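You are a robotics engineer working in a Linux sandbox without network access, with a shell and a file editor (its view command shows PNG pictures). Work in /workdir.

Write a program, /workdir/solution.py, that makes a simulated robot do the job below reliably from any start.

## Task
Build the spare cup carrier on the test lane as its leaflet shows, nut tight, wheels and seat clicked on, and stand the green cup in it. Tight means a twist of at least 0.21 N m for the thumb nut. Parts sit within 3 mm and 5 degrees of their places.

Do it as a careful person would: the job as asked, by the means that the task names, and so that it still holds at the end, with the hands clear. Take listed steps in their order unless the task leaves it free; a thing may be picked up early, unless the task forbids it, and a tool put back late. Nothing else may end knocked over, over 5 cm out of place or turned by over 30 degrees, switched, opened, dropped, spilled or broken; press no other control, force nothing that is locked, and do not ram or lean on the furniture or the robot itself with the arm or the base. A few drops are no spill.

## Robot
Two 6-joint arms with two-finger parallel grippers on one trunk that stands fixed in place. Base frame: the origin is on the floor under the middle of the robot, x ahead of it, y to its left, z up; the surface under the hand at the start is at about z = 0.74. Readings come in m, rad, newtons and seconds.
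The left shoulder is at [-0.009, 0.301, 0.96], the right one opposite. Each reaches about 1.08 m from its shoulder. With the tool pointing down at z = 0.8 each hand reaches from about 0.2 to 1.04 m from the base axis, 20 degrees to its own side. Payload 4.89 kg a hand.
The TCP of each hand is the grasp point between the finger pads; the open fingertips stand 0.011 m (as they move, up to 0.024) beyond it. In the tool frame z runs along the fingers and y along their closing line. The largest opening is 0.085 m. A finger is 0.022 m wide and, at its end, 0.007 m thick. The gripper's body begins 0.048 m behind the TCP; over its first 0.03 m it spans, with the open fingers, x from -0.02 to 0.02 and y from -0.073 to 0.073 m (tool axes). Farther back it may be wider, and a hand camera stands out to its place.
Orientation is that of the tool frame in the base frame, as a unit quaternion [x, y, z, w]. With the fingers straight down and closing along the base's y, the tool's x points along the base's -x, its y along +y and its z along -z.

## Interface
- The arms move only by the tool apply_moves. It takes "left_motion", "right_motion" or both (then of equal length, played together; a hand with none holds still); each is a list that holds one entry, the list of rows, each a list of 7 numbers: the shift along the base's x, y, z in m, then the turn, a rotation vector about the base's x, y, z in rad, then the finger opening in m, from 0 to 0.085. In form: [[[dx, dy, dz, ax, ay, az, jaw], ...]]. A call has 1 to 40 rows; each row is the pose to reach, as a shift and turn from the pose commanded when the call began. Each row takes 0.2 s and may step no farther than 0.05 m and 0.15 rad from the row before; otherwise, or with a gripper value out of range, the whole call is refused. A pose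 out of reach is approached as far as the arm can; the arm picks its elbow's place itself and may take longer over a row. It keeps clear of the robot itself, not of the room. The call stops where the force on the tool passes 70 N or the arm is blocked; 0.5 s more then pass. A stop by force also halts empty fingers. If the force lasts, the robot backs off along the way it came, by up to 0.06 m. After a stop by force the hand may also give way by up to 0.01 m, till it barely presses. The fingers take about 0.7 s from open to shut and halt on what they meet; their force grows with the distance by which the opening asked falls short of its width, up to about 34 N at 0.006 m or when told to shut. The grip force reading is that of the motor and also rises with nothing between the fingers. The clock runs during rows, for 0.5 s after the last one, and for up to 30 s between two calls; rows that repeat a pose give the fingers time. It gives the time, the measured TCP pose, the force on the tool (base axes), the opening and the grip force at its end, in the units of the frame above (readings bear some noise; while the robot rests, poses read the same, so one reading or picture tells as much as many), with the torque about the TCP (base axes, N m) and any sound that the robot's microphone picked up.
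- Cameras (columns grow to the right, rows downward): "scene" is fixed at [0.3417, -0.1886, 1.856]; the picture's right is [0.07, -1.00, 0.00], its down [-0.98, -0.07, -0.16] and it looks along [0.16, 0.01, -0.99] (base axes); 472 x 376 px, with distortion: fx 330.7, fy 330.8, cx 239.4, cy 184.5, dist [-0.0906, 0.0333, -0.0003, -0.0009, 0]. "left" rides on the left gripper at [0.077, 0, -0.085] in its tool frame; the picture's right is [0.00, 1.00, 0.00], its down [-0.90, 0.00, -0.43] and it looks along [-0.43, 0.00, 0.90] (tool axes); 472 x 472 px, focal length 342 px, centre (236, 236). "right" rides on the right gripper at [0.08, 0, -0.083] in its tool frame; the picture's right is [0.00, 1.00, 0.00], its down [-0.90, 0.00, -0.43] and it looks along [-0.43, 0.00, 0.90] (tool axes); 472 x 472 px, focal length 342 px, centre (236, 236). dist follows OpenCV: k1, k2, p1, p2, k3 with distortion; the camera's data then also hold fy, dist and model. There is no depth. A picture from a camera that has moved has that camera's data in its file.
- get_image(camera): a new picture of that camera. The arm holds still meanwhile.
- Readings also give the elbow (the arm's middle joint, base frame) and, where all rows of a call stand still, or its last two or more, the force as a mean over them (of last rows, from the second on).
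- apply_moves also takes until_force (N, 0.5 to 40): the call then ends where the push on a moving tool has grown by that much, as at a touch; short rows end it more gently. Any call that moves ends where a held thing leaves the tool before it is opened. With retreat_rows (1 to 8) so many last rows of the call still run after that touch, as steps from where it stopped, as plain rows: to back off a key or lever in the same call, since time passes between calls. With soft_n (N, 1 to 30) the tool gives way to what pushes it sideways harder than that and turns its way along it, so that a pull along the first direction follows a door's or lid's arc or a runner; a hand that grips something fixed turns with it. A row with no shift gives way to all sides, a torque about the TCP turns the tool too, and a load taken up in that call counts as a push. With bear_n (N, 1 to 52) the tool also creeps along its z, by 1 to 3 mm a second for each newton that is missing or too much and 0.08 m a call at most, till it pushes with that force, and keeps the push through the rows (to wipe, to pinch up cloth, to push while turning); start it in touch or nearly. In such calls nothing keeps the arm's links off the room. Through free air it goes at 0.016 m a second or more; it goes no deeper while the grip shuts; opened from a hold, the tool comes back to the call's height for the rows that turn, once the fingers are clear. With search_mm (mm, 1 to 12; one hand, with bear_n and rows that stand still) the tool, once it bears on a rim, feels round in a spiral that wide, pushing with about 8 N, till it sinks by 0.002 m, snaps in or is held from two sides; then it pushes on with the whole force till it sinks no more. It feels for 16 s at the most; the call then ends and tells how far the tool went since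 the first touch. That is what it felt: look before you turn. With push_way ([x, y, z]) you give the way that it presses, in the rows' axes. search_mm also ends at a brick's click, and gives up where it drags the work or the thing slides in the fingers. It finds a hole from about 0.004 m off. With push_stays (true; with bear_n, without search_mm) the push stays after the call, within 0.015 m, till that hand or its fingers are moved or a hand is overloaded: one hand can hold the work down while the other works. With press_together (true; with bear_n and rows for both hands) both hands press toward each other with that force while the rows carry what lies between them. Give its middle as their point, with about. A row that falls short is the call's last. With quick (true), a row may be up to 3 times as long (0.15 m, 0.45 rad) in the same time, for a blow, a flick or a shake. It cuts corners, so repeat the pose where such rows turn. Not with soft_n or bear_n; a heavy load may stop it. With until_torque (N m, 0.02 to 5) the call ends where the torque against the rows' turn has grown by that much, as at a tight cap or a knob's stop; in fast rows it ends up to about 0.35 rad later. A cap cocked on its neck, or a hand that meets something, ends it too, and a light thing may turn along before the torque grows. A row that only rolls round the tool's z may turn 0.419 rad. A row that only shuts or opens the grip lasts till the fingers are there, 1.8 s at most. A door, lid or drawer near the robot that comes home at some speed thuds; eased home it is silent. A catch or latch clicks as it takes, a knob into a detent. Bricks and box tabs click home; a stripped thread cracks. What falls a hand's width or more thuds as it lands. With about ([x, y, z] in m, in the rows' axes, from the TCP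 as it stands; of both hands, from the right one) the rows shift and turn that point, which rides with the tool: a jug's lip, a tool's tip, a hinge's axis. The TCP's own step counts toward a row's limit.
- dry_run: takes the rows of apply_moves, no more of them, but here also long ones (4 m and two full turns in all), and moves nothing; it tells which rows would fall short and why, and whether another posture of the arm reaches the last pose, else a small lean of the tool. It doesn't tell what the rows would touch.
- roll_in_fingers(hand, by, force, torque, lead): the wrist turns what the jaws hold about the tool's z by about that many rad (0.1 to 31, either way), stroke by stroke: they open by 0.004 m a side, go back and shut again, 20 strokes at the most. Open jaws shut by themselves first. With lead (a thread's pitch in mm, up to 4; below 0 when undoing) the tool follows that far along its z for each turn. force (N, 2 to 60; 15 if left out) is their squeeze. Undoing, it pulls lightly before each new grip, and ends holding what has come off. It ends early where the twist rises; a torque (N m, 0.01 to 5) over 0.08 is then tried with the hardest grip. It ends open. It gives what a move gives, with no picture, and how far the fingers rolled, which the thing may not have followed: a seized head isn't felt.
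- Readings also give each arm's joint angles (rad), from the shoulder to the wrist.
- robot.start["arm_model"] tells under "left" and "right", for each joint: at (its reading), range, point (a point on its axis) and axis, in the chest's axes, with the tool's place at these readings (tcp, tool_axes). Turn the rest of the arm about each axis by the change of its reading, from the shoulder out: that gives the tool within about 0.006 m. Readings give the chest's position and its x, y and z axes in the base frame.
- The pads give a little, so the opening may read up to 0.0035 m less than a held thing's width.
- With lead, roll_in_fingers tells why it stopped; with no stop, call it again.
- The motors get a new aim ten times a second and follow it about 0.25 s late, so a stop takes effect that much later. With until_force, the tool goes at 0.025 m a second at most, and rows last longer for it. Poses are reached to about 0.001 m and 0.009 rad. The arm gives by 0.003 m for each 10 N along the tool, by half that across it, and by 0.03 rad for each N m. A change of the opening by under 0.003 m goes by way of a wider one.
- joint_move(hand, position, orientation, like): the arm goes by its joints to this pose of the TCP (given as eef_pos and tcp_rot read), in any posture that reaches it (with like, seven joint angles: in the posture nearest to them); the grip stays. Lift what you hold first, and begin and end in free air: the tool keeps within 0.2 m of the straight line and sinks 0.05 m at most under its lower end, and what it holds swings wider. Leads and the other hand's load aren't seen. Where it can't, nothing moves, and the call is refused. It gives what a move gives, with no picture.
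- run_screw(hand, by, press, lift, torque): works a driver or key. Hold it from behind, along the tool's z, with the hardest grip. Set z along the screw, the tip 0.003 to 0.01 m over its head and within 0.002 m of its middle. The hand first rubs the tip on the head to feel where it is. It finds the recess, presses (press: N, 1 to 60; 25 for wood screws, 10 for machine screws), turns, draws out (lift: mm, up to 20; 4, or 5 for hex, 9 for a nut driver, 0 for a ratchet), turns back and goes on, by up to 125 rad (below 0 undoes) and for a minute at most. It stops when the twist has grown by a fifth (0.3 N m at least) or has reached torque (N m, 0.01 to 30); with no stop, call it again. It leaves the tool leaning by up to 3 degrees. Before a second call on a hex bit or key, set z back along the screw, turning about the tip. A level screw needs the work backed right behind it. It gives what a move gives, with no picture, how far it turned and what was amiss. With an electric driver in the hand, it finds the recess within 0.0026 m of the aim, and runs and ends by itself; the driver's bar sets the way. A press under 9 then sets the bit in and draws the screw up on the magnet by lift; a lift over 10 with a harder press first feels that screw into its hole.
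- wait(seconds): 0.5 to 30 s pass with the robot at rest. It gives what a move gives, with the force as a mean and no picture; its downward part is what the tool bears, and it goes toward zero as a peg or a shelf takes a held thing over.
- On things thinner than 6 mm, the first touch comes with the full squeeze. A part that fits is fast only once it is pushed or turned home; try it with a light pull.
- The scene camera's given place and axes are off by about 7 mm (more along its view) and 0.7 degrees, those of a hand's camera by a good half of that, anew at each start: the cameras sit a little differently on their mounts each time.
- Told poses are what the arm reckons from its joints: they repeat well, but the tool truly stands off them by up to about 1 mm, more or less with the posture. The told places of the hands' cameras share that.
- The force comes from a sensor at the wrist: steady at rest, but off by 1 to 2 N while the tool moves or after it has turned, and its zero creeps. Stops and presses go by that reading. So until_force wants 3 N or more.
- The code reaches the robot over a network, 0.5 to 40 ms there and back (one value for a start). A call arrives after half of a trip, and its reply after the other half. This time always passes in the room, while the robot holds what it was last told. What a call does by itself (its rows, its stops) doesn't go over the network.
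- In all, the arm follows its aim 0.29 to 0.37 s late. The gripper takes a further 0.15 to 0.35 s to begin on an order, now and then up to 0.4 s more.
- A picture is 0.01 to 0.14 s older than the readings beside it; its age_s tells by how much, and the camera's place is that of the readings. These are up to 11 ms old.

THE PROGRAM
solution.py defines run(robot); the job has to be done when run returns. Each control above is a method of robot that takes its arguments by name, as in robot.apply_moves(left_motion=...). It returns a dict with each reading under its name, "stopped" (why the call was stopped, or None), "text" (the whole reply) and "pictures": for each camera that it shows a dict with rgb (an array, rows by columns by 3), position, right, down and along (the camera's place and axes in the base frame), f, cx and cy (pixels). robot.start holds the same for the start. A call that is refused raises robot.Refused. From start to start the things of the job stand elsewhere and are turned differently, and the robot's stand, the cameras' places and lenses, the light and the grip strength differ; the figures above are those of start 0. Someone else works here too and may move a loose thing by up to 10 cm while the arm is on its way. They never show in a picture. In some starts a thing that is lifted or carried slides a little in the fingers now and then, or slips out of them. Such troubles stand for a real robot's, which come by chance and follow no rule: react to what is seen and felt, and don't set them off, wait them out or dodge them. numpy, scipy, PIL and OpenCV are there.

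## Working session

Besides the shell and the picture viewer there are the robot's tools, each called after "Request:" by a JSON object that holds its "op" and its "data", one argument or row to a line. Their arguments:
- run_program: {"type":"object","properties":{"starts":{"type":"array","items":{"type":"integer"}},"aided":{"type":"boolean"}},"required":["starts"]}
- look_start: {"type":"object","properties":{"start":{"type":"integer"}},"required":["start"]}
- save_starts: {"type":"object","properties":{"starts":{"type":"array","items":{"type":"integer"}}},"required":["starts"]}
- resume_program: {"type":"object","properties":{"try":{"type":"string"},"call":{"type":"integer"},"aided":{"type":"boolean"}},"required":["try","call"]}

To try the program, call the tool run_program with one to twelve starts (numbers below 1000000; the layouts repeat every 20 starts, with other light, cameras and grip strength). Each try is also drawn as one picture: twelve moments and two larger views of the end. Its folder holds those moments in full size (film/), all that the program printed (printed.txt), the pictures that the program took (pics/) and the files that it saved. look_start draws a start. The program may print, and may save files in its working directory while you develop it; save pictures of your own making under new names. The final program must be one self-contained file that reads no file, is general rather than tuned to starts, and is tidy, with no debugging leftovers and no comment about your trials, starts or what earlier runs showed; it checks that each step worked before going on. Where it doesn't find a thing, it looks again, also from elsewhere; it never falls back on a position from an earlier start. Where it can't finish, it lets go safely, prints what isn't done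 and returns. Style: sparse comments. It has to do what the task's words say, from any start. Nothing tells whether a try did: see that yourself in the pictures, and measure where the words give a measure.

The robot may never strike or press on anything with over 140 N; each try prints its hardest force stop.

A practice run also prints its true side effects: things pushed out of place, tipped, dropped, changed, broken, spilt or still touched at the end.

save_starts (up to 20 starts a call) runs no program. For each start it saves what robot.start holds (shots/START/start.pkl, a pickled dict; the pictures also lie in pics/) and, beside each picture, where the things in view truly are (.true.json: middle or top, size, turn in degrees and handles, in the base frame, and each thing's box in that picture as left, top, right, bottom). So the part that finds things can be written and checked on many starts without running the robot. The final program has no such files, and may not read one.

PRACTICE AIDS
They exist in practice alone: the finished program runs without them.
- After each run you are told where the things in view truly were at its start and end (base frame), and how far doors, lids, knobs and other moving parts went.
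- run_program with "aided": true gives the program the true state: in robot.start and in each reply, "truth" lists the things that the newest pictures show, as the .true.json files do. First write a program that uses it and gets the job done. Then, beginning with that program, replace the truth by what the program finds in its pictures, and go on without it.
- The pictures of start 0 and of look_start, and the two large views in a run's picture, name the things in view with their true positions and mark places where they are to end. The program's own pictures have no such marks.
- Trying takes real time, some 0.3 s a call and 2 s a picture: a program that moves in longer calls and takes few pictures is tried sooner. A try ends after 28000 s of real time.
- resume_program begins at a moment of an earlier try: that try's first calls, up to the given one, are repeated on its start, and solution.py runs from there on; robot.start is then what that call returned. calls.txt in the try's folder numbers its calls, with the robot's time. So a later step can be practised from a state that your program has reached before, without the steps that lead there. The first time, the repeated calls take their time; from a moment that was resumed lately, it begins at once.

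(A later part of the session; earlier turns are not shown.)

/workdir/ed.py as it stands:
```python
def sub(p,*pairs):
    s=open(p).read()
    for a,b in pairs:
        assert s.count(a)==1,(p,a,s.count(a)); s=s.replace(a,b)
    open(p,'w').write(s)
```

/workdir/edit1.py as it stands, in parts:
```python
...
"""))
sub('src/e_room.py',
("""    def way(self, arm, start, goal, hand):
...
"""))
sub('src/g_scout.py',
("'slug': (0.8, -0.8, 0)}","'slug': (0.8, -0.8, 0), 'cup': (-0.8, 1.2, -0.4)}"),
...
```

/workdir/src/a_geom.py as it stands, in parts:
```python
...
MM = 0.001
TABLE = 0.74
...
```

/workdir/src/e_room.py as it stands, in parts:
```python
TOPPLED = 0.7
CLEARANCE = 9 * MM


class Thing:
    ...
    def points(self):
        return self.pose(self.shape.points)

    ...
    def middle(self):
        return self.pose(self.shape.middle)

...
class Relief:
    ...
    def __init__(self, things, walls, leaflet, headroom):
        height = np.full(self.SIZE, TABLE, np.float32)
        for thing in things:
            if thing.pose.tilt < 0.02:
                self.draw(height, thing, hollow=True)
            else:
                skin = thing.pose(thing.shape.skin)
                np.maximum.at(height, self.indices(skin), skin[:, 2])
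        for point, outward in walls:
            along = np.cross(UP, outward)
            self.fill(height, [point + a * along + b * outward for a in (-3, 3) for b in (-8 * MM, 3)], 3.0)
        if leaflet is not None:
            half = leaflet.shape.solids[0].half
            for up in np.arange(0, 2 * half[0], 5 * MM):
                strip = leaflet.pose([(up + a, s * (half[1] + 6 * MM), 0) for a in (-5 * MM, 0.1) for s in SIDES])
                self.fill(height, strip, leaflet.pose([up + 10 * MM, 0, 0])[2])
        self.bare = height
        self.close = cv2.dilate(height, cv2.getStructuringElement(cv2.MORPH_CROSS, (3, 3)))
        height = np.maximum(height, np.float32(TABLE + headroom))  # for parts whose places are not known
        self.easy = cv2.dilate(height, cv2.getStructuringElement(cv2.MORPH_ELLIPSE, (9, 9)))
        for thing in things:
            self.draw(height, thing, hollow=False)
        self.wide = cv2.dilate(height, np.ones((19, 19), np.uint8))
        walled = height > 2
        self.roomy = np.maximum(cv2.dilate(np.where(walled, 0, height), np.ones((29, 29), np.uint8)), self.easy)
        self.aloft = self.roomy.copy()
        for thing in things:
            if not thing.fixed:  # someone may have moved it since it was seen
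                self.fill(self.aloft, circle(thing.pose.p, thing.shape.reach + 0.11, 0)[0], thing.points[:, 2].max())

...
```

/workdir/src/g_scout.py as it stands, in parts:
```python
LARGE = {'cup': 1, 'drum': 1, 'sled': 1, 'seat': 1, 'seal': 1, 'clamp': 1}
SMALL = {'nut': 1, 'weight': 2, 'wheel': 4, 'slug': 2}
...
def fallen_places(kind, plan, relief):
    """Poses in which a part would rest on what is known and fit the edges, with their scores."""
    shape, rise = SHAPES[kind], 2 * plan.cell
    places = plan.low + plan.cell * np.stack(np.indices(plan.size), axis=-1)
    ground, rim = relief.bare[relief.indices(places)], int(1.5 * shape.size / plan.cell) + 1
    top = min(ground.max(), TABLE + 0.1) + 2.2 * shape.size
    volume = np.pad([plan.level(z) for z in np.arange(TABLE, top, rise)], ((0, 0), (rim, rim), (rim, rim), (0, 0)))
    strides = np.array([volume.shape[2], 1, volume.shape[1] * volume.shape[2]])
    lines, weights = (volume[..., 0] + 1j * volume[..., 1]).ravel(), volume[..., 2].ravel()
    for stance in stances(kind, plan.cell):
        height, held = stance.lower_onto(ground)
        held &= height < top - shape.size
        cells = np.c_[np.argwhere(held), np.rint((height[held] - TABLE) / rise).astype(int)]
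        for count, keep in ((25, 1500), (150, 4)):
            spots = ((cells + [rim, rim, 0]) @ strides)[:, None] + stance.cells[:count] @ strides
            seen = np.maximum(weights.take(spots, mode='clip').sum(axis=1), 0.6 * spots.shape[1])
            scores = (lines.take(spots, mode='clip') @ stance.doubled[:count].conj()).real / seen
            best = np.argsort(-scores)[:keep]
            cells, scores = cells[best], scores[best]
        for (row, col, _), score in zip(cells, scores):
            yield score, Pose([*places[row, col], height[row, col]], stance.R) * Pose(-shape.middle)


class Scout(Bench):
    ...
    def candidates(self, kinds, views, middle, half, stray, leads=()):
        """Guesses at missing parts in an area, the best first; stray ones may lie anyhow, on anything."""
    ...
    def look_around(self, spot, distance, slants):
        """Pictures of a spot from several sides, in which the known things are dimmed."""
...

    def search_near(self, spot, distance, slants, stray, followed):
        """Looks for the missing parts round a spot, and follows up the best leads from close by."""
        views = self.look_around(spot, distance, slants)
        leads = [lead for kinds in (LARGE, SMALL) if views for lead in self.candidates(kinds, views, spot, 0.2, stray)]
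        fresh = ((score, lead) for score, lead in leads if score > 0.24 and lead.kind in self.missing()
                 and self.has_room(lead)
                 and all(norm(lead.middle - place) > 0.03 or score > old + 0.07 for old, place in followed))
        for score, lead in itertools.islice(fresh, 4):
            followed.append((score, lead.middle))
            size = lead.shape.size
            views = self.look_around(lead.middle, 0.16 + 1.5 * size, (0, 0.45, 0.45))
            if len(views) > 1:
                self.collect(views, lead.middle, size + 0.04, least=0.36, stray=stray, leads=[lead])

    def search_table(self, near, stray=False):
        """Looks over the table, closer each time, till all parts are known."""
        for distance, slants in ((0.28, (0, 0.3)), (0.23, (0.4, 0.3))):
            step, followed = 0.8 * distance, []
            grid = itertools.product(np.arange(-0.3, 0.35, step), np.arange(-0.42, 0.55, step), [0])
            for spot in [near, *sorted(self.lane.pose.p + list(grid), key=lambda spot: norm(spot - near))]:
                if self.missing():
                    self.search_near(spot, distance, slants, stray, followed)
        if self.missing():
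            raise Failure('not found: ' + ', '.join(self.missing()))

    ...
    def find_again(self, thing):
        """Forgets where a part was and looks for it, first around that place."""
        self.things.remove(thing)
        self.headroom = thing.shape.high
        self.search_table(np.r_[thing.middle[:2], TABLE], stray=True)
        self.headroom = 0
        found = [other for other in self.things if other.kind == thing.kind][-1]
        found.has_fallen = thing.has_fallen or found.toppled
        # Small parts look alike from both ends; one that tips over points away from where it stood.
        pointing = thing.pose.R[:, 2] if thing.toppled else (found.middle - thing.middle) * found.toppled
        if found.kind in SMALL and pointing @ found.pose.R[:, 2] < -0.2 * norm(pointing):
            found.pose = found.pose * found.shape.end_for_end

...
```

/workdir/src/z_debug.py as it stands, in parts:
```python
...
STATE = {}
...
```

```bash
cd /workdir && grep -n "STEP cup" -A45 runs/027_start41/log.txt | cut -c1-210 | head -48; grep -n "STEP slug" -A16 runs/027_start41/log.txt | cut -c1-200 | head -50
```

```text
228:[744 p248 1648s] STEP cup
229-[744 p248 1648s] FIND cup [ 677. -584.  777.]
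230-[748 p250 1662s]     candidates cup 0.13 [ 832. -572.  779.] tilt 90 askew ; cup 0.11 [ 681. -577.  785.] tilt 91 askew ; cup 0.09 [ 870. -563.  784.] tilt 72 askew 
231-[752 p252 1682s]     candidates cup 0.13 [ 675. -566.  787.] tilt 92 askew ; cup 0.09 [ 666. -549.  786.] tilt 90 askew ; cup 0.05 [ 465. -566.  785.] tilt 71 askew 
232-[756 p254 1696s]     candidates cup 0.16 [ 671. -587.  777.] tilt 82  room; cup 0.14 [ 670. -587.  774.] tilt 80 askew ; cup 0.07 [1004. -564.  784.] tilt 73 askew ; cup 0.07 [ 676. -511.  782.] tilt 90 ask
233-[767 p258 1742s]     candidates cup 0.30 [ 986. -410.  777.] tilt 82  room; cup 0.28 [ 998. -411.  777.] tilt 82  room; cup 0.27 [ 985. -410.  772.] tilt 85 askew ; cup 0.24 [ 998. -411.  774.] tilt 83 aske
234-[773 p261 1760s]     candidates cup 0.16 [ 926. -410.  777.] tilt 82  room; cup 0.12 [ 927. -410.  775.] tilt 81 askew 
235-[777 p263 1797s]     candidates cup 0.47 [ 241. -413.  777.] tilt 82  room; cup 0.39 [ 241. -414.  780.] tilt 78 askew ; cup 0.38 [ 363. -421.  784.] tilt 73 askew ; cup 0.34 [ 242. -442.  777.] tilt 82  ro
236-[793 p269 1845s]     candidates cup 0.36 [ 362. -488.  779.] tilt 75 askew ; cup 0.11 [ 273. -464.  782.] tilt 89 askew ; cup 0.06 [ 274. -476.  781.] tilt 91 askew ; cup 0.06 [ 353. -515.  777.] tilt 82  r
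237-[797 p271 1858s]     candidates cup 0.47 [ 281. -156.  780.] tilt 91 askew ; cup 0.35 [ 243. -165.  777.] tilt 82  room; cup 0.35 [ 240. -208.  774.] tilt 82 askew ; cup 0.34 [ 241. -208.  777.] tilt 82  ro
238-[803 p274 1876s]     candidates cup 0.23 [239. -82. 777.] tilt 82  room; cup 0.20 [240. -93. 777.] tilt 82  room; cup 0.20 [240. -94. 772.] tilt 82 askew ; cup 0.19 [239. -81. 774.] tilt 82 askew 
239-[809 p277 1893s]     candidates cup 0.27 [ 236. -234.  777.] tilt 80 askew ; cup 0.24 [ 236. -234.  777.] tilt 82  room; cup 0.23 [236. -87. 775.] tilt 81 askew ; cup 0.22 [ 235. -111.  779.] tilt 81 askew 
240-[815 p280 1910s]     candidates cup 0.14 [ 239. -118.  777.] tilt 82  room; cup 0.13 [ 219. -133.  785.] tilt 74 askew ; cup 0.11 [ 239. -118.  774.] tilt 82 askew ; cup 0.09 [ 238. -140.  777.] tilt 82  ro
241-[823 p283 1934s]     candidates cup 0.24 [ 235. -286.  777.] tilt 82  room; cup 0.21 [ 235. -286.  777.] tilt 82 askew ; cup 0.18 [ 235. -361.  777.] tilt 82  room; cup 0.13 [ 236. -360.  776.] tilt 81 aske
242-[831 p287 1966s]     candidates cup 0.23 [ 820. -160.  784.] tilt 75 askew ; cup 0.18 [ 835. -272.  776.] tilt 75 askew ; cup 0.15 [838.  33. 777.] tilt 82  room; cup 0.13 [838.  33. 779.] tilt 80 askew 
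243-[838 p289 2002s]     candidates cup 0.66 [363.  34. 784.] tilt 73 askew ; cup 0.62 [ 247. -189.  781.] tilt 90 askew ; cup 0.44 [ 244. -282.  777.] tilt 82  room; cup 0.43 [ 244. -282.  775.] tilt 84 askew 
244-[850 p295 2036s]     candidates cup 0.37 [ 231. -184.  784.] tilt 75 askew ; cup 0.24 [ 228. -162.  784.] tilt 75 askew ; cup 0.15 [ 222. -174.  785.] tilt 91 askew ; cup 0.06 [ 247. -196.  781.] tilt 89 as
245-[856 p298 2052s]     candidates cup 0.35 [231. -37. 784.] tilt 74 askew ; cup 0.26 [230. -56. 781.] tilt 75 askew ; cup 0.22 [235.  83. 777.] tilt 82  room; cup 0.21 [235. 103. 776.] tilt 81 askew 
246-[861 p300 2070s]     candidates cup 0.09 [682.   1. 789.] tilt 73 askew room; cup 0.04 [698.  -4. 789.] tilt 74 askew room
247-[865 p302 2086s]     candidates cup 0.40 [834. -56. 792.] tilt 76 askew room; cup 0.23 [838. -74. 784.] tilt 79 askew room; cup 0.13 [825. -65. 791.] tilt 74 askew room; cup 0.11 [814. -54. 784.] tilt 81 as
248-[877 p307 2128s]     candidates cup 0.53 [243. -41. 777.] tilt 82  room; cup 0.48 [242. -40. 778.] tilt 80 askew ; cup 0.47 [365. -29. 785.] tilt 74 askew ; cup 0.44 [243. -22. 777.] tilt 82  room
249-[883 p310 2149s]     candidates cup 0.31 [ 238. -119.  777.] tilt 82  room; cup 0.30 [ 238. -119.  773.] tilt 82 askew ; cup 0.17 [238.  41. 777.] tilt 82  room; cup 0.13 [238.  41. 776.] tilt 82 askew 
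250-[897 p316 2187s]     candidates cup 0.16 [351.   7. 775.] tilt 85 askew ; cup 0.15 [352.   7. 777.] tilt 82  room; cup 0.15 [352. 134. 777.] tilt 82  room; cup 0.14 [351. 133. 775.] tilt 85 askew 
251-[903 p319 2204s]     candidates cup 0.33 [242.  40. 777.] tilt 82  room; cup 0.32 [242.  41. 775.] tilt 84 askew ; cup 0.27 [241.  29. 777.] tilt 82  room; cup 0.26 [350.  44. 776.] tilt 88 askew 
252-[907 p321 2218s]     candidates cup 0.23 [566. 480. 777.] tilt 82  room; cup 0.21 [676. 521. 777.] tilt 82  room; cup 0.21 [564. 495. 777.] tilt 82  room; cup 0.19 [656. 500. 777.] tilt 82  room
253-[911 p323 2232s]     candidates cup 0.74 [728. 529. 775.] tilt 89 askew ; cup 0.44 [835. 531. 777.] tilt 82  room; cup 0.43 [835. 530. 779.] tilt 84 askew ; cup 0.28 [838. 516. 777.] tilt 82  room
254-[919 p326 2256s]     candidates cup 0.08 [721. 542. 802.] tilt 24 askew ; cup 0.07 [820. 476. 786.] tilt 66 askew 
255-[925 p329 2271s]     candidates cup 0.25 [926. 578. 777.] tilt 82  room; cup 0.23 [926. 578. 777.] tilt 83 askew ; cup 0.21 [913. 577. 777.] tilt 82  room; cup 0.20 [921. 582. 782.] tilt 89 askew 
256-[929 p331 2285s]     candidates cup 0.59 [248. 420. 784.] tilt 92 askew ; cup 0.58 [249. 227. 781.] tilt 92 askew ; cup 0.52 [249. 210. 780.] tilt 93 askew ; cup 0.47 [247. 399. 783.] tilt 88 askew 
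257-[936 p333 2313s]     candidates cup 0.29 [247. 483. 786.] tilt 76 askew ; cup 0.28 [247. 496. 786.] tilt 76 askew ; cup 0.26 [236. 334. 777.] tilt 82  room; cup 0.25 [236. 334. 778.] tilt 81 askew 
258-[946 p336 2341s]     candidates cup 0.17 [248. 291. 786.] tilt 76 askew ; cup -0.00 [237. 276. 783.] tilt 90 askew 
259-[954 p339 2365s]     candidates cup 0.25 [246. 505. 785.] tilt 76 askew ; cup 0.07 [323. 529. 785.] tilt 90 askew ; cup 0.04 [165. 496. 787.] tilt 92 askew 
260-[965 p342 2396s]     candidates cup 0.21 [238. 263. 777.] tilt 82  room; cup 0.19 [237. 263. 774.] tilt 80 askew ; cup 0.16 [240.  99. 775.] tilt 80 askew ; cup 0.15 [240.  99. 777.] tilt 82  room
261-[970 p344 2412s]     candidates cup 0.22 [ 672. -577.  790.] tilt 66 askew ; cup 0.17 [ 681. -579.  783.] tilt 90 askew ; cup 0.08 [ 859. -563.  783.] tilt 72 askew ; cup 0.08 [ 539. -566.  782.] tilt 72 as
262-[976 p346 2431s]     candidates cup 0.31 [ 694. -577.  799.] tilt 31 askew ; cup 0.29 [ 658. -494.  782.] tilt 73 askew ; cup 0.28 [ 680. -579.  798.] tilt 50 askew ; cup 0.17 [ 685. -582.  784.] tilt 87 as
263-[991 p352 2480s]     candidates cup 0.55 [ 678. -585.  777.] tilt 82  room; cup 0.50 [ 678. -585.  777.] tilt 83 askew ; cup 0.41 [ 674. -575.  777.] tilt 82  room; cup 0.37 [ 674. -575.  775.] tilt 82 aske
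264-[991 p352 2480s] FOUND cup [ 678. -585.  777.] tilt 82 cpu 434
265-[991 p352 2480s] PRINT stopped: there is no way to grip the cup
266-[994 p352 2496s] PRINT not done: cup
185:[628 p214 1448s] STEP slug
186-[632 p216 1454s]   measure drum [0.61 0.63] rise -0.3 d [0.46 0.18 0.  ] rot [-0.01  0.02 -0.32] lane [ 0.47 -0.72 36.  ] 1.7
187-[632 p216 1454s] pick slug right lean 0 cost 0.61 [ 520. -337.  740.]
188-[636 p218 1458s]   measure slug [0.8] rise -0.0 d [0.04 0.48 0.  ] rot [-0.  0. -0.] lane [-196.14  162.81    0.22] 
189-[638 p219 1460s]   measure slug [0.83 0.55] rise -0.2 d [-0.33  0.51  0.  ] rot [-0. -0. -0.] lane [-195.63  163.14    0.22] 
190-[644 p219 1471s] DROP slug [ 601. -148.  840.] 14
191-[645 p219 1473s] PRINT synthetic drop
192-[646 p219 1474s] FIND slug [ 602. -151.  851.]
193-[648 p220 1476s]    TRUTH slug  [501. -89. 747.] tilt 90 off [-87.4 449.5  -6. ] in tool [ 646. -153.  909.]
194-[650 p221 1480s]     candidates slug 0.70 [500. -90. 747.] tilt 90  room; slug 0.69 [500. -90. 746.] tilt 93 askew ; slug 0.42 [500. -90. 748.] tilt 64 askew ; slug 0.36 [501. -88. 753.] tilt 0  r
195-[656 p224 1491s]     candidates slug 0.66 [501. -89. 747.] tilt 90  room; slug 0.62 [500. -89. 746.] tilt 92 askew ; slug 0.47 [499. -89. 750.] tilt 60 askew ; slug 0.21 [500. -92. 753.] tilt 0  r
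196-[656 p224 1491s] FOUND slug [501. -89. 747.] tilt 90 cpu 5
197-[656 p224 1491s] SHIFT slug [ 572. -110.  740.] tilt 90 -> 0
198-[656 p224 1491s] pick slug right lean 38 cost 1.56 [514. -88. 747.]
199-[658 p225 1497s]   measure slug [0.67] rise -0.0 d [-0.07  0.17  0.  ] rot [-0.    0.    0.26] lane [ 52.7  167.56   6.77] 
200-[661 p226 1500s]   measure slug [0.67 0.81] rise -0.0 d [0.09 0.03 0.  ] rot [-0.    0.01 -0.28] lane [ 52.73 167.47   6.77] 
201-[668 p227 1511s]   hold slug 0.67 d [-0.02  0.1  -0.02] rot [0.09 0.06 0.12] w 13.7/13.7 true [ 2.  -1.2 -0.9] tilt 179
--
211:[697 p234 1563s] STEP slug
212-[701 p236 1567s]   measure drum [0.61 0.68] rise -0.3 d [-1.21 -1.2   0.  ] rot [0.02 0.01 0.02] lane [-0.61  0.35 36.  ] 1.7
213-[701 p236 1567s] pick slug right lean 15 cost 1.23 [ 588. -538.  740.]
214-[705 p238 1574s]   measure slug [0.65] rise -0.1 d [-0.86  0.13  0.  ] rot [-0. -0.  0.] lane [-397.93   96.71    0.43] 
215-[707 p239 1576s]   measure slug [0.69 0.51] rise -0.0 d [ 0.2  -0.09  0.  ] rot [-0. -0. -0.] lane [-398.02   96.51    0.43] 
216-[713 p240 1592s]   hold slug 0.58 d [-0.02  0.84 -0.  ] rot [0.21 0.02 0.06] w 14.0/14.0 true [-1.3 -0.6 -0.4] tilt 0
217-[715 p240 1597s]   lower gap 6.3 touch true [-0.8 -1.  -0.7] tilt 0
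218-[717 p240 1616s]   PRESS 12 4 d [-6.02  1.43  7.46] gap -2.5 19s true [ 2.7 -0.8 -2.7] tilt 11 F [1.4 1.3 0.5]
219-[723 p242 1621s]   measure slug [0.79 0.55] rise -0.0 d [-1.03  0.27  0.  ] rot [ 0. -0. -0.] lane [  0.81 -36.6   40.2 ] 
220-[723 p242 1621s] STEP seat
221-[727 p244 1624s]   measure drum [0.62 0.58] rise -0.5 d [-0.36  0.61  0.  ] rot [ 0.02 -0.03 -0.55] lane [-0.   0.7 36. ] 1.2
222-[727 p244 1624s] pick seat right lean 0 cost 0.00 [ 823. -244.  740.]
223-[732 p246 1629s]   measure seat [0.63] rise -0.0 d [-0.77 -0.56  0.  ] rot [ 0. -0.  0.] lane [-105.64 -139.89    0.1 ] 
224-[734 p247 1631s]   measure seat [0.63 0.7 ] rise 0.0 d [-0.06  0.07  0.  ] rot [ 0.02 -0.02  0.01] lane [-105.57 -139.83    0.1 ] 
225-[740 p248 1640s]   hold seat 0.71 d [-1.34  1.29  0.01] rot [-0.13  0.35  0.  ] w 15.7/15.7 true [-0.8  0.4 -0.5] tilt 0
226-[742 p248 1645s]    !! heard: snap
227-[742 p248 1645s]   lower gap -0.0 touch true [-0.3 -0.3 -0.3] tilt 0
```

```bash
cd /workdir && python3 - <<'E'
from ed import *
sub('src/g_scout.py',
("""    top = min(ground.max(), TABLE + 0.1) + 2.2 * shape.size
""","""    ground[ground > WALL / 2] = TABLE
    top = min(ground.max(), TABLE + 0.1) + 2.2 * shape.size
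"""),
("""    def search_near(self, spot, distance, slants, stray, followed):
""","""    def search_near(self, spot, distance, slants, lost, followed):
"""),
("""        views = self.look_around(spot, distance, slants)
        leads = [lead for kinds in (LARGE, SMALL) if views for lead in self.candidates(kinds, views, spot, 0.2, stray)]
""","""        views, stray = self.look_around(spot, distance, slants), lost is not None
        hints = [copy.copy(lost)] if stray and not followed and lost.points[:, 2].min() < TABLE + 3 * MM else []
        leads = [lead for kinds in (LARGE, SMALL) if views
                 for lead in self.candidates(kinds, views, spot, 0.2, stray, hints)]
"""),
("def search_table(self, near, stray=False):","def search_table(self, near, lost=None):"),
("self.search_near(spot, distance, slants, stray, followed)","self.search_near(spot, distance, slants, lost, followed)"),
("self.search_table(np.r_[thing.middle[:2], TABLE], stray=True)","self.search_table(np.r_[thing.middle[:2], TABLE], thing)"))
sub('src/e_room.py',("for b in (-8 * MM, 3)], 3.0)","for b in (-8 * MM, 3)], WALL)"),("walled = height > 2\n","walled = height > WALL / 2\n"),("CLEARANCE = 9 * MM\n","CLEARANCE = 9 * MM\nWALL = 4.0\n"))
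E
./build.sh; cat > debug_cfg.py <<'E'
STATE['rng'] = np.random.default_rng(int(abs(STATE['P'].start['left_eef_pos'][0] + STATE['P'].start['right_eef_pos'][1] * 3) * 1e6))
STATE['chance'] = dict(clamp=0.25, sled=0.2, wheel=0.15, seal=0.3, drum=0.35, nut=0.45, weight=0.3, slug=0.3, seat=0.6, cup=0.6)
E
cat t13.py; OMP_NUM_THREADS=1 timeout 550 python3 t13.py | cut -c1-250
```

```text
2116 solution.py
from dev import *
lanes=pickle.load(open('lanes.pkl','rb'))
class R: pass
def alltruth(i):
    T=[]
    for f in glob.glob(f'shots/{i}/pics/*.true.json'):
        for t in json.load(open(f))['things']:
            if not any(u['name']==t['name'] and norm(np.subtract(u['centre'],t['centre']))<0.003 for u in T): T.append(t)
    return T
def setup(i):
    r=R(); r.start=shot(i); B=Builder(r); B.find_lane(); p=B.lane.pose.p
    B.lane.pose=Pose([0.582+0.05*round((p[0]-0.582)/0.05),-0.09+0.05*round((p[1]+0.09)/0.05),TABLE],spin(np.pi/2)); p=B.lane.pose.p
    B.leaflet=Thing('leaflet',Pose(p+[0.22,0,0],turn([0,-np.pi/3,0])))
    B.walls=[(p+[0,-0.498,0],np.array([0,-1.,0])),(p+[0.375,0,0],np.array([1.,0,0]))]
    for t in alltruth(i):
        if t['name'] in NAMES: B.things.append(Thing(NAMES[t['name']],true_pose(t)))
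        if t['name']=='seal rest': B.things.append(Thing('rest',true_pose(t)))
    B.headroom=0; B.field=cv2.convexHull(np.float32([thing.pose.p[:2] / MM for thing in B.things]))
    return B
def dry(B):
    out=[]
    def desc(w): return f'{w.arm.side[0]}{180-np.degrees((w.start*w.grasp.pose).tilt):.0f}/{w.cost:.1f}'
    def put_in(step,way):
        if way.cost>0.7 or step.kind=='seal': out.append(f'{step.kind}:{desc(way)}')
        way.thing.pose=way.goal; way.thing.fixed=True; B.active=way.arm
    def shift(way): out.append(f'SHIFT-{way.thing.kind}:{desc(way)}'); way.thing.pose=way.goal; B.active=way.arm
    B.put_in,B.shift=put_in,shift
    for step in STEPS:
        try:
            if not any(t.kind==step.kind and not t.fixed for t in B.things): raise Trouble('unseen')
            t0=time.time(); B.install(step)
            if time.time()-t0>8: out.append(f'({time.time()-t0:.0f}s)')
        except Trouble as t:
            c=[t for t in B.things if t.kind==step.kind and not t.fixed]
            out.append(f'{step.kind}:NONE{(c[0].pose.p-B.lane.pose.p)[:2].round(3)}' if c else step.kind+'?')
            if c: B.things.remove(c[0])
            th=Thing(step.kind,step.place(B.part(step.holder))); th.fixed=True; B.things.append(th)
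    return ' '.join(out)
def one(i):
    B=setup(i); t0=time.time(); return f'{i} {B.lane.pose.p[:2]} {dry(B)} {round(time.time()-t0)}s'
if __name__=='__main__':
    cv2.setNumThreads(1)
    with multiprocessing.Pool() as p:
        for l in p.imap(one,list(map(int,sys.argv[1:])) or range(20)): print(l,flush=True)
0 [ 0.582 -0.09 ] SHIFT-cup:r7/0.6 (12s) seal:r10/0.4 23s
1 [ 0.682 -0.14 ] wheel:r40/1.7 seal:r10/0.4 SHIFT-nut:r10/0.3 SHIFT-cup:r7/0.6 weight:r10/0.7 (10s) slug:r15/1.2 27s
2 [ 0.832 -0.09 ] seal:r10/0.4 SHIFT-nut:r20/0.6 slug:r0/0.7 cup:r21/1.2 13s
3 [ 0.682 -0.14 ] wheel:r30/0.9 seal:r10/0.3 slug:r30/1.7 12s
4 [ 0.582 -0.14 ] SHIFT-cup:r7/0.6 clamp:r30/2.0 wheel:r10/1.1 seal:r10/0.4 17s
5 [ 0.632 -0.09 ] seal:r10/0.4 slug:r30/1.7 9s
6 [ 0.582 -0.09 ] seal:r10/0.4 slug:r30/1.8 cup:r21/1.2 9s
7 [ 0.732 -0.09 ] seal:r10/0.3 SHIFT-nut:r30/0.9 15s
8 [ 0.732 -0.09 ] seal:r10/0.3 13s
9 [ 0.682 -0.19 ] clamp:r30/1.2 seal:r10/0.4 SHIFT-nut:l10/1.0 15s
10 [ 0.632 -0.09 ] seal:r10/0.3 14s
11 [ 0.682 -0.09 ] wheel:r40/1.2 seal:r10/0.3 weight:r30/1.0 slug:r10/0.9 11s
12 [ 0.682 -0.09 ] seal:r10/0.4 slug:r30/1.7 12s
13 [ 0.682 -0.14 ] wheel:r30/1.1 seal:r10/0.4 slug:l0/1.5 11s
14 [ 0.632 -0.09 ] seal:r10/0.3 SHIFT-nut:r20/0.7 slug:r40/2.2 14s
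15 [ 0.632 -0.09 ] seal:l10/0.3 slug:r15/1.2 10s
16 [ 0.732 -0.09 ] wheel:r30/0.9 seal:r10/0.3 slug:r15/1.2 9s
17 [ 0.732 -0.09 ] seal:r10/0.4 slug:r10/1.0 13s
18 [ 0.632 -0.09 ] clamp:r30/1.2 seal:r10/0.4 slug:r0/0.7 slug:r0/0.8 13s
19 [ 0.632 -0.14 ] wheel:r20/0.8 seal:r10/0.3 9s
```

Request:
{"op": "run_program", "data": {
  "starts": [46,47,48,49,50,51],
  "aided": true
}}

```text
start 46: the program ran to its end; ended at 1326 s after 607 calls; force stops 0; side effects: none; picture: runs/032_start46/film.png
truly, at the start (base frame, m): belt clamp middle [0.613, -0.416, 0.761], turned -167.0 degrees; carrier sled middle [0.416, 0.166, 0.761], turned 168.0 degrees; drum seal middle [0.712, 0.009, 0.752], turned -82.0 degrees; carrier drum middle [0.726, 0.214, 0.759], turned -173.0 degrees; ballast weight middle [0.753, -0.315, 0.751], turned -70.0 degrees; sensor slug middle [0.646, -0.501, 0.753], turned 158.0 degrees; ballast weight middle [0.337, -0.364, 0.751], turned -73.0 degrees; sensor slug middle [0.458, -0.188, 0.753], turned 141.0 degrees; test cup middle [0.551, -0.51, 0.793], turned 15.0 degrees; guide wheel middle [0.611, -0.325, 0.747], turned -100.0 degrees; guide wheel middle [0.44, -0.324, 0.747], turned -18.0 degrees; guide wheel middle [0.726, -0.452, 0.747], turned 102.0 degrees; guide wheel middle [0.51, -0.323, 0.747], turned -102.0 degrees; thumb nut middle [0.553, -0.269, 0.747], turned -71.0 degrees; cup seat middle [0.712, -0.185, 0.754], turned 85.0 degrees; seal rest middle [0.712, 0.009, 0.745], turned -82.0 degrees
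truly, at the end (base frame, m): carrier sled middle [0.583, -0.089, 0.785], turned 91.0 degrees; carrier drum middle [0.582, -0.089, 0.795], turned 91.0 degrees; ballast weight middle [0.583, -0.122, 0.791], turned -68.0 degrees; sensor slug middle [0.621, -0.088, 0.793], turned -103.0 degrees; ballast weight middle [0.583, -0.056, 0.791], turned -102.0 degrees; sensor slug middle [0.544, -0.09, 0.793], turned 149.0 degrees; test cup middle [0.551, -0.51, 0.793], turned 15.0 degrees; guide wheel middle [0.531, -0.03, 0.779], turned -69.0 degrees; guide wheel middle [0.631, -0.028, 0.779], turned 13.0 degrees; guide wheel middle [0.534, -0.15, 0.779], turned -78.0 degrees; thumb nut middle [0.583, -0.089, 0.801], turned -75.0 degrees; cup seat middle [0.741, -0.063, 0.754], turned 83.0 degrees
synthetic drop
synthetic drop
stopped: not found: seat
not done: seat, cup
calls 607 sim 1326 cpu 284 MB 660

start 47: the program ran to its end; ended at 333 s after 104 calls; force stops 0; side effects: none; picture: runs/032_start47/film.png
truly, at the start (base frame, m): belt clamp middle [0.944, -0.385, 0.761], turned -170.0 degrees; carrier sled middle [0.705, 0.18, 0.761], turned -144.0 degrees; drum seal middle [0.874, -0.002, 0.752], turned -90.0 degrees; carrier drum middle [0.943, 0.259, 0.759], turned 177.0 degrees; ballast weight middle [0.842, -0.276, 0.751], turned -138.0 degrees; sensor slug middle [0.592, -0.131, 0.753], turned -22.0 degrees; ballast weight middle [0.666, -0.225, 0.751], turned 126.0 degrees; sensor slug middle [0.925, -0.325, 0.753], turned 73.0 degrees; test cup middle [0.889, -0.47, 0.793], turned -84.0 degrees; guide wheel middle [0.535, -0.13, 0.747], turned -123.0 degrees; guide wheel middle [0.51, -0.251, 0.747], turned 38.0 degrees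; guide wheel middle [0.619, -0.317, 0.747], turned -70.0 degrees; guide wheel middle [0.666, -0.3, 0.747], turned -85.0 degrees; thumb nut middle [0.674, -0.515, 0.747], turned 76.0 degrees; cup seat middle [0.867, -0.175, 0.754], turned 86.0 degrees
truly, at the end (base frame, m): belt clamp middle [0.772, -0.137, 0.776], turned 170.0 degrees; carrier sled middle [0.705, 0.18, 0.761], turned -144.0 degrees; drum seal middle [0.874, -0.002, 0.752], turned -90.0 degrees; carrier drum middle [0.943, 0.259, 0.759], turned 177.0 degrees; ballast weight middle [0.842, -0.276, 0.751], turned -138.0 degrees; sensor slug middle [0.592, -0.131, 0.753], turned -22.0 degrees; ballast weight middle [0.666, -0.225, 0.751], turned 126.0 degrees; sensor slug middle [0.925, -0.325, 0.753], turned 73.0 degrees; test cup middle [0.889, -0.47, 0.793], turned -84.0 degrees; guide wheel middle [0.535, -0.13, 0.747], turned -123.0 degrees; guide wheel middle [0.51, -0.251, 0.747], turned 38.0 degrees; guide wheel middle [0.619, -0.317, 0.747], turned -70.0 degrees; guide wheel middle [0.666, -0.3, 0.747], turned -85.0 degrees; thumb nut middle [0.674, -0.515, 0.747], turned 76.0 degrees; cup seat middle [0.868, -0.175, 0.754], turned 86.0 degrees
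synthetic drop
stopped: there is no way to grip the clamp
not done: clamp, sled, wheel, wheel, wheel, wheel, seal, drum, nut, weight, weight, slug, slug, seat, cup
calls 104 sim 332 cpu 164 MB 664

start 48: the program ran to its end; ended at 7989 s after 3543 calls; force stops 19, the hardest at 127 N; side effects: head leaflet was pushed out of place; picture: runs/032_start48/film.png
truly, at the start (base frame, m): belt clamp middle [0.56, -0.324, 0.761], turned -170.0 degrees; carrier sled middle [0.631, 0.121, 0.761], turned -105.0 degrees; drum seal middle [0.845, 0.085, 0.752], turned -81.0 degrees; carrier drum middle [0.85, 0.256, 0.759], turned 176.0 degrees; ballast weight middle [0.629, -0.211, 0.751], turned -125.0 degrees; sensor slug middle [0.546, -0.267, 0.753], turned 158.0 degrees; ballast weight middle [0.508, -0.191, 0.751], turned 60.0 degrees; sensor slug middle [0.827, -0.389, 0.753], turned -32.0 degrees; test cup middle [0.952, -0.393, 0.793], turned 33.0 degrees; guide wheel middle [0.705, -0.369, 0.747], turned -45.0 degrees; guide wheel middle [0.596, -0.152, 0.747], turned 93.0 degrees; guide wheel middle [0.614, 0.002, 0.747], turned 141.0 degrees; guide wheel middle [0.577, -0.484, 0.747], turned 44.0 degrees; thumb nut middle [0.719, -0.29, 0.747], turned -173.0 degrees; cup seat middle [0.86, -0.166, 0.754], turned 100.0 degrees; seal rest middle [0.845, 0.085, 0.745], turned -81.0 degrees
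truly, at the end (base frame, m): belt clamp middle [0.732, -0.09, 0.775], turned -91.0 degrees; carrier sled middle [0.732, -0.091, 0.785], turned -91.0 degrees; carrier drum middle [0.733, -0.09, 0.795], turned 89.0 degrees; ballast weight middle [0.178, 0.004, 0.058], turned 54.0 degrees; sensor slug middle [0.546, -0.267, 0.753], turned 158.0 degrees; ballast weight middle [0.731, -0.123, 0.791], turned 58.0 degrees; sensor slug middle [0.827, -0.389, 0.753], turned -32.0 degrees; test cup middle [0.952, -0.393, 0.793], turned 33.0 degrees; guide wheel middle [0.681, -0.15, 0.779], turned -24.0 degrees; guide wheel middle [0.683, -0.03, 0.779], turned 98.0 degrees; guide wheel middle [0.783, -0.032, 0.779], turned 132.0 degrees; guide wheel middle [0.781, -0.152, 0.779], turned -11.0 degrees; thumb nut middle [0.732, -0.091, 0.801], turned 84.0 degrees; cup seat middle [0.86, -0.166, 0.754], turned 100.0 degrees; orange valve cap middle [0.662, 0.42, 0.756], turned 90.0 degrees
synthetic drop
synthetic drop
the weight is not where it was seen
the weight is not where it was seen
the weight is not where it was seen
the left arm did not get through (stopped in row 1 (left hand): the force on the tool passed its limit at 80 N (the readings are from after the stop); the commanded pose is now the measured one)
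the weight is not where it was seen
the weight is not where it was seen
the weight is not where it was seen
the weight is not where it was seen
the weight is not where it was seen
the weight is not where it was seen
the weight is not where it was seen
the weight is not where it was seen
the weight is not where it was seen
the weight is not where it was seen
the weight is not where it was seen
the weight is not where it was seen
the weight is not where it was seen
the weight is not where it was seen
stopped: the weight could not be put in its place
not done: weight, slug, slug, seat, cup
calls 3543 sim 7989 cpu 1334 MB 694

start 49: the program ran to its end; ended at 914 s after 379 calls; force stops 0; side effects: none; picture: runs/032_start49/film.png
truly, at the start (base frame, m): belt clamp middle [0.643, -0.592, 0.761], turned 163.0 degrees; carrier sled middle [0.575, 0.012, 0.761], turned -76.0 degrees; drum seal middle [0.815, -0.085, 0.752], turned -71.0 degrees; carrier drum middle [0.754, 0.129, 0.759], turned 58.0 degrees; ballast weight middle [0.517, -0.277, 0.751], turned -68.0 degrees; sensor slug middle [0.479, -0.327, 0.753], turned 114.0 degrees; ballast weight middle [0.584, -0.482, 0.751], turned 151.0 degrees; sensor slug middle [0.694, -0.378, 0.753], turned -64.0 degrees; test cup middle [0.87, -0.564, 0.793], turned 4.0 degrees; guide wheel middle [0.555, -0.115, 0.747], turned -142.0 degrees; guide wheel middle [0.468, -0.232, 0.747], turned 131.0 degrees; guide wheel middle [0.775, -0.525, 0.747], turned 171.0 degrees; guide wheel middle [0.716, -0.529, 0.747], turned -1.0 degrees; thumb nut middle [0.599, -0.211, 0.747], turned 20.0 degrees; cup seat middle [0.813, -0.283, 0.754], turned 89.0 degrees; seal rest middle [0.815, -0.085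, 0.745], turned -71.0 degrees
truly, at the end (base frame, m): belt clamp middle [0.682, -0.19, 0.775], turned -88.0 degrees; carrier sled middle [0.682, -0.191, 0.785], turned -88.0 degrees; carrier drum middle [0.682, -0.191, 0.795], turned 91.0 degrees; ballast weight middle [0.517, -0.277, 0.751], turned -68.0 degrees; sensor slug middle [0.479, -0.327, 0.753], turned 114.0 degrees; ballast weight middle [0.649, -0.215, 0.793], turned -97.0 degrees; sensor slug middle [0.694, -0.378, 0.753], turned -64.0 degrees; test cup middle [0.87, -0.564, 0.793], turned 4.0 degrees; guide wheel middle [0.634, -0.252, 0.779], turned -156.0 degrees; guide wheel middle [0.63, -0.132, 0.779], turned 140.0 degrees; guide wheel middle [0.73, -0.129, 0.779], turned -157.0 degrees; guide wheel middle [0.734, -0.249, 0.779], turned 24.0 degrees; thumb nut middle [0.682, -0.191, 0.801], turned -9.0 degrees; cup seat middle [0.813, -0.283, 0.754], turned 89.0 degrees; orange valve cap middle [0.612, 0.32, 0.756], turned 90.0 degrees; yellow valve cap middle [0.612, 0.38, 0.756], turned 90.0 degrees
synthetic drop
the nut was missed; the fingers closed to 0 mm
synthetic drop
stopped: there is no way to grip the weight
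not done: weight, weight, slug, slug, seat, cup
calls 379 sim 914 cpu 872 MB 663

start 50: the program ran to its end; ended at 1017 s after 385 calls; force stops 0; side effects: none; picture: runs/032_start50/film.png
truly, at the start (base frame, m): belt clamp middle [0.505, -0.266, 0.761], turned 86.0 degrees; carrier sled middle [0.519, 0.134, 0.761], turned -84.0 degrees; drum seal middle [0.743, 0.066, 0.752], turned -102.0 degrees; carrier drum middle [0.881, 0.265, 0.759], turned 158.0 degrees; ballast weight middle [0.578, -0.269, 0.751], turned -66.0 degrees; sensor slug middle [0.696, -0.282, 0.753], turned 69.0 degrees; ballast weight middle [0.336, -0.201, 0.751], turned -1.0 degrees; sensor slug middle [0.661, -0.372, 0.753], turned 117.0 degrees; test cup middle [0.436, -0.394, 0.793], turned -147.0 degrees; guide wheel middle [0.47, -0.084, 0.747], turned -32.0 degrees; guide wheel middle [0.442, -0.134, 0.747], turned -46.0 degrees; guide wheel middle [0.766, -0.301, 0.747], turned 168.0 degrees; guide wheel middle [0.558, -0.427, 0.747], turned 46.0 degrees; thumb nut middle [0.516, -0.14, 0.747], turned 102.0 degrees; cup seat middle [0.822, -0.423, 0.754], turned 148.0 degrees; seal rest middle [0.743, 0.066, 0.745], turned -102.0 degrees
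truly, at the end (base frame, m): belt clamp middle [0.632, -0.089, 0.775], turned 90.0 degrees; carrier sled middle [0.632, -0.089, 0.785], turned -90.0 degrees; drum seal middle [0.743, 0.066, 0.752], turned -102.0 degrees; carrier drum middle [0.881, 0.265, 0.759], turned 158.0 degrees; ballast weight middle [0.578, -0.269, 0.751], turned -66.0 degrees; sensor slug middle [0.696, -0.282, 0.753], turned 69.0 degrees; ballast weight middle [0.336, -0.201, 0.751], turned -1.0 degrees; sensor slug middle [0.661, -0.372, 0.753], turned 117.0 degrees; test cup middle [0.436, -0.394, 0.793], turned -147.0 degrees; guide wheel middle [0.609, -0.169, 0.765], turned -14.0 degrees; guide wheel middle [0.682, -0.149, 0.779], turned -55.0 degrees; guide wheel middle [0.582, -0.149, 0.779], turned -178.0 degrees; guide wheel middle [0.682, -0.029, 0.779], turned 75.0 degrees; thumb nut middle [0.516, -0.14, 0.747], turned 102.0 degrees; cup seat middle [0.822, -0.423, 0.754], turned 148.0 degrees; orange valve cap middle [0.562, 0.42, 0.756], turned 90.0 degrees
the right arm did not get through (stopped in row 9 (right hand): the held thing left the tool; the commanded pose is now the measured one)
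the left arm did not get through (stopped in row 7 (left hand): the held thing left the tool; the commanded pose is now the measured one)
synthetic drop
stopped: there is no way to grip the wheel
not done: wheel, seal, drum, nut, weight, weight, slug, slug, seat, cup
calls 385 sim 1017 cpu 517 MB 663

start 51: the program ran to its end; ended at 731 s after 359 calls; force stops 0; side effects: none; picture: runs/032_start51/film.png
truly, at the start (base frame, m): belt clamp middle [0.616, -0.346, 0.761], turned 109.0 degrees; carrier sled middle [0.58, 0.171, 0.761], turned 121.0 degrees; drum seal middle [0.805, 0.063, 0.752], turned -90.0 degrees; carrier drum middle [0.815, 0.214, 0.759], turned 78.0 degrees; ballast weight middle [0.688, -0.503, 0.751], turned -171.0 degrees; sensor slug middle [0.762, -0.427, 0.753], turned -87.0 degrees; ballast weight middle [0.567, -0.447, 0.751], turned -141.0 degrees; sensor slug middle [0.568, -0.217, 0.753], turned -57.0 degrees; test cup middle [0.95, -0.413, 0.793], turned -32.0 degrees; guide wheel middle [0.51, -0.081, 0.747], turned 30.0 degrees; guide wheel middle [0.734, -0.549, 0.747], turned -3.0 degrees; guide wheel middle [0.829, -0.101, 0.747], turned 48.0 degrees; guide wheel middle [0.499, -0.207, 0.747], turned 99.0 degrees; thumb nut middle [0.739, -0.335, 0.747], turned -144.0 degrees; cup seat middle [0.822, -0.195, 0.754], turned 90.0 degrees; seal rest middle [0.805, 0.063, 0.745], turned -90.0 degrees
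truly, at the end (base frame, m): belt clamp middle [0.672, -0.054, 0.775], turned 72.0 degrees; carrier sled middle [0.681, 0.009, 0.785], turned 93.0 degrees; drum seal middle [0.805, 0.063, 0.752], turned -90.0 degrees; carrier drum middle [0.815, 0.214, 0.759], turned 78.0 degrees; ballast weight middle [0.688, -0.503, 0.751], turned -171.0 degrees; sensor slug middle [0.762, -0.427, 0.753], turned -87.0 degrees; ballast weight middle [0.567, -0.447, 0.751], turned -141.0 degrees; sensor slug middle [0.568, -0.217, 0.753], turned -57.0 degrees; test cup middle [0.95, -0.413, 0.793], turned -32.0 degrees; guide wheel middle [0.727, 0.072, 0.779], turned 33.0 degrees; guide wheel middle [0.733, -0.549, 0.747], turned -6.0 degrees; guide wheel middle [0.528, -0.092, 0.747], turned -89.0 degrees; guide wheel middle [0.734, -0.048, 0.779], turned 103.0 degrees; thumb nut middle [0.739, -0.335, 0.747], turned -144.0 degrees; cup seat middle [0.822, -0.195, 0.754], turned 90.0 degrees; orange valve cap middle [0.612, 0.42, 0.756], turned 90.0 degrees
synthetic drop
the right arm finds no free way
the wheel does not go into its place
the sled is not seen in its place
the sled is not seen in its place
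the sled is not seen in its place
the sled is not seen in its place
the sled is not seen in its place
the sled is not seen in its place
the sled is not seen in its place
the sled is not seen in its place
the sled is not seen in its place
the sled is not seen in its place
the sled is not seen in its place
the sled is not seen in its place
the sled is not seen in its place
the sled is not seen in its place
the sled is not seen in its place
the sled is not seen in its place
the sled is not seen in its place
the sled is not seen in its place
stopped: the wheel could not be put in its place
not done: wheel, seal, drum, nut, weight, weight, slug, slug, seat, cup
calls 359 sim 731 cpu 211 MB 665
```

```bash
cd /workdir; for s in 46 47 49; do echo == $s; grep -n "DROP\|FIND\|FOUND\|PRINT\|TRUTH\|candidates\|SHIFT\|!! apply" runs/032_start$s/log.txt | cut -c1-235 | head -22; done
```

```text
== 46
86:[285 p96 625s] DROP weight [ 641. -253.  775.] 38
87:[286 p96 627s] PRINT synthetic drop
88:[287 p96 629s] FIND weight [ 642. -260.  783.]
89:[289 p97 631s]    TRUTH weight  [ 641. -245.  751.] tilt 0 off [305.2 120.4   0. ] in tool [ 653. -220.  918.]
90:[291 p98 635s]     candidates weight 0.75 [ 641. -245.  749.] tilt 2 askew ; weight 0.75 [ 641. -245.  751.] tilt 0  room; weight 0.75 [ 641. -245.  751.] tilt 0  room; weight 0.61 [ 644. -245.  751.] tilt 21 askew 
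91:[297 p101 648s]     candidates weight 0.72 [ 641. -245.  751.] tilt 0  room; weight 0.72 [ 641. -244.  751.] tilt 0  room; weight 0.72 [ 641. -244.  751.] tilt 0  room; weight 0.70 [ 641. -244.  750.] tilt 2 askew 
92:[297 p101 648s] FOUND weight [ 641. -245.  751.] tilt 0 cpu 7
130:[413 p136 817s] DROP seat [ 633. -127.  848.] 8
131:[414 p136 818s] PRINT synthetic drop
132:[415 p136 820s] FIND seat [ 632. -125.  862.]
133:[417 p137 822s]    TRUTH seat unknown [741. -63. 754.] tilt 180 off  in tool [ 672. -115.  918.]
134:[419 p138 825s]     candidates seat 0.17 [737. -67. 773.] tilt 10 askew room; seat 0.16 [725. -83. 795.] tilt 56 askew ; seat 0.14 [734. -69. 775.] tilt 31 askew ; seat 0.12 [725. -79. 779.] tilt 26 askew 
135:[423 p140 835s]     candidates seat 0.21 [737. -63. 770.] tilt 11 askew room; seat 0.15 [730. -70. 780.] tilt 29 askew 
136:[431 p144 855s]     candidates seat -0.04 [ 750. -100.  795.] tilt 56 askew ; seat -0.04 [745. -98. 783.] tilt 35 askew ; seat -0.04 [756. -94. 795.] tilt 56 askew ; seat -0.04 [739. -98. 773.] tilt 21 askew 
137:[481 p164 983s]     candidates seat 0.06 [715. 556. 754.] tilt 0  room; seat 0.02 [716. 556. 754.] tilt 1 askew 
138:[506 p176 1042s]     candidates seat 0.13 [725. -52. 768.] tilt 8 askew room
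139:[510 p178 1053s]     candidates seat 0.13 [ 724. -132.  762.] tilt 28 askew ; seat 0.13 [ 709. -128.  770.] tilt 22 askew room; seat 0.13 [ 712. -130.  793.] tilt 48 askew ; seat 0.12 [ 723. -128.  759.] tilt 6 askew 
140:[514 p180 1064s]     candidates seat 0.23 [737. -49. 754.] tilt 0  room; seat 0.22 [ 747. -101.  796.] tilt 57 askew ; seat 0.19 [740. -70. 772.] tilt 11 askew room; seat 0.18 [740. -84. 775.] tilt 21 askew 
141:[530 p186 1106s]     candidates seat 0.19 [740. -62. 773.] tilt 5 askew ; seat 0.14 [741. -39. 780.] tilt 20 askew room; seat 0.13 [742. -57. 779.] tilt 23 askew room
142:[559 p198 1193s]     candidates seat 0.03 [555. 409. 765.] tilt 19 askew 
143:[605 p218 1319s] PRINT stopped: not found: seat
144:[607 p218 1326s] PRINT not done: seat, cup
== 47
6:[73 p31 170s] DROP clamp [ 806. -176.  817.] 23
7:[74 p31 172s] PRINT synthetic drop
8:[75 p31 173s] FIND clamp [ 798. -179.  836.]
9:[77 p32 175s]    TRUTH clamp unknown [ 772. -137.  776.] tilt 108 off  in tool [ 824. -142.  927.]
10:[79 p33 179s]     candidates clamp 0.48 [ 772. -137.  775.] tilt 105 askew room; clamp 0.21 [ 902. -241.  785.] tilt 118 askew ; clamp 0.19 [ 914. -263.  763.] tilt 118 askew ; clamp 0.11 [896. -31. 795.] tilt 117 askew room
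11:[87 p36 218s]     candidates clamp 0.54 [ 772. -136.  774.] tilt 107 askew room; clamp 0.54 [ 773. -136.  774.] tilt 107 askew room
12:[87 p36 218s] FOUND clamp [ 772. -136.  774.] tilt 107 cpu 52
13:[87 p36 218s] FIND clamp [ 772. -136.  774.]
14:[91 p38 254s]     candidates clamp 0.53 [ 773. -136.  774.] tilt 107 askew room; clamp 0.33 [ 917. -252.  758.] tilt 131 askew room; clamp 0.16 [ 919. -269.  754.] tilt 124 askew room; clamp 0.14 [ 936. -111.  773.] tilt 103 askew r
15:[102 p41 298s]     candidates clamp 0.54 [ 772. -137.  774.] tilt 108 askew room; clamp 0.33 [ 769. -136.  777.] tilt 106 askew room; clamp 0.27 [ 780. -142.  778.] tilt 116 askew room; clamp 0.07 [ 766. -221.  768.] tilt 9 askew ro
16:[102 p41 298s] FOUND clamp [ 772. -137.  774.] tilt 108 cpu 43
17:[102 p41 298s] PRINT stopped: there is no way to grip the clamp
18:[104 p41 332s] PRINT not done: clamp, sled, wheel, wheel, wheel, wheel, seal, drum, nut, weight, weight, slug, slug, seat, cup
== 49
55:[196 p70 354s] DROP seal [ 762. -126.  821.] 19
56:[197 p70 356s] PRINT synthetic drop
57:[198 p70 357s] FIND seal [ 761. -126.  823.]
58:[200 p71 360s]    TRUTH seal unknown [ 771. -113.  772.] tilt 22 off  in tool [738. -92. 919.]
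59:[202 p72 363s]     candidates seal 0.54 [ 770. -114.  771.] tilt 22 askew room; seal 0.25 [ 806. -275.  789.] tilt 28 askew room; seal 0.17 [861. -18. 793.] tilt 71 askew ; seal 0.16 [ 763. -102.  774.] tilt 21 askew room
60:[208 p75 378s]     candidates seal 0.65 [ 769. -114.  770.] tilt 22 askew room; seal 0.65 [ 769. -114.  770.] tilt 22 askew room; seal 0.33 [ 770. -111.  775.] tilt 26 askew room; seal 0.21 [ 773. -122.  777.] tilt 35 askew room
61:[208 p75 378s] FOUND seal [ 769. -114.  770.] tilt 22 cpu 11
78:[257 p90 460s] SHIFT nut [ 541. -159.  740.] tilt 0 -> 0
88:[286 p97 516s] PRINT the nut was missed; the fingers closed to 0 mm
89:[287 p97 517s] FIND nut [ 542. -159.  747.]
90:[290 p98 524s]    TRUTH nut unknown [ 480. -101.  747.] tilt 0 off  in tool [ 582. -156.  920.]
91:[292 p99 528s]     candidates nut 0.78 [ 480. -101.  747.] tilt 0  room; nut 0.78 [ 480. -101.  747.] tilt 0  room; nut 0.74 [ 480. -101.  747.] tilt 0 askew ; nut 0.69 [ 478. -101.  747.] tilt 23 askew 
92:[298 p102 542s]     candidates nut 0.79 [ 480. -101.  747.] tilt 0  room; nut 0.79 [ 480. -101.  747.] tilt 0  room; nut 0.79 [ 480. -101.  747.] tilt 0  room; nut 0.76 [ 480. -101.  746.] tilt 2 askew 
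93:[298 p102 542s] FOUND nut [ 480. -101.  747.] tilt 0 cpu 6
110:[340 p115 767s] DROP weight [ 673. -226.  840.] 19
111:[341 p115 769s] PRINT synthetic drop
112:[342 p115 771s] FIND weight [ 677. -225.  851.]
113:[344 p116 772s]    TRUTH weight  [ 649. -215.  793.] tilt 90 off [132.9  62.   42. ] in tool [ 681. -184.  919.]
114:[346 p117 776s]     candidates weight 0.47 [ 649. -215.  791.] tilt 90 askew room; weight 0.35 [ 649. -215.  794.] tilt 86 askew room; weight 0.30 [ 673. -300.  771.] tilt 63 askew room; weight 0.25 [ 528. -273.  769.] tilt 5 askew
115:[354 p120 797s]     candidates weight 0.44 [ 649. -215.  792.] tilt 91 askew room; weight 0.41 [ 649. -215.  791.] tilt 90 askew room; weight 0.25 [ 651. -215.  794.] tilt 77 askew room; weight 0.07 [ 646. -200.  799.] tilt 79 aske
116:[354 p120 797s] FOUND weight [ 649. -215.  792.] tilt 91 cpu 7
117:[354 p120 797s] FIND weight [ 516. -277.  751.]
```

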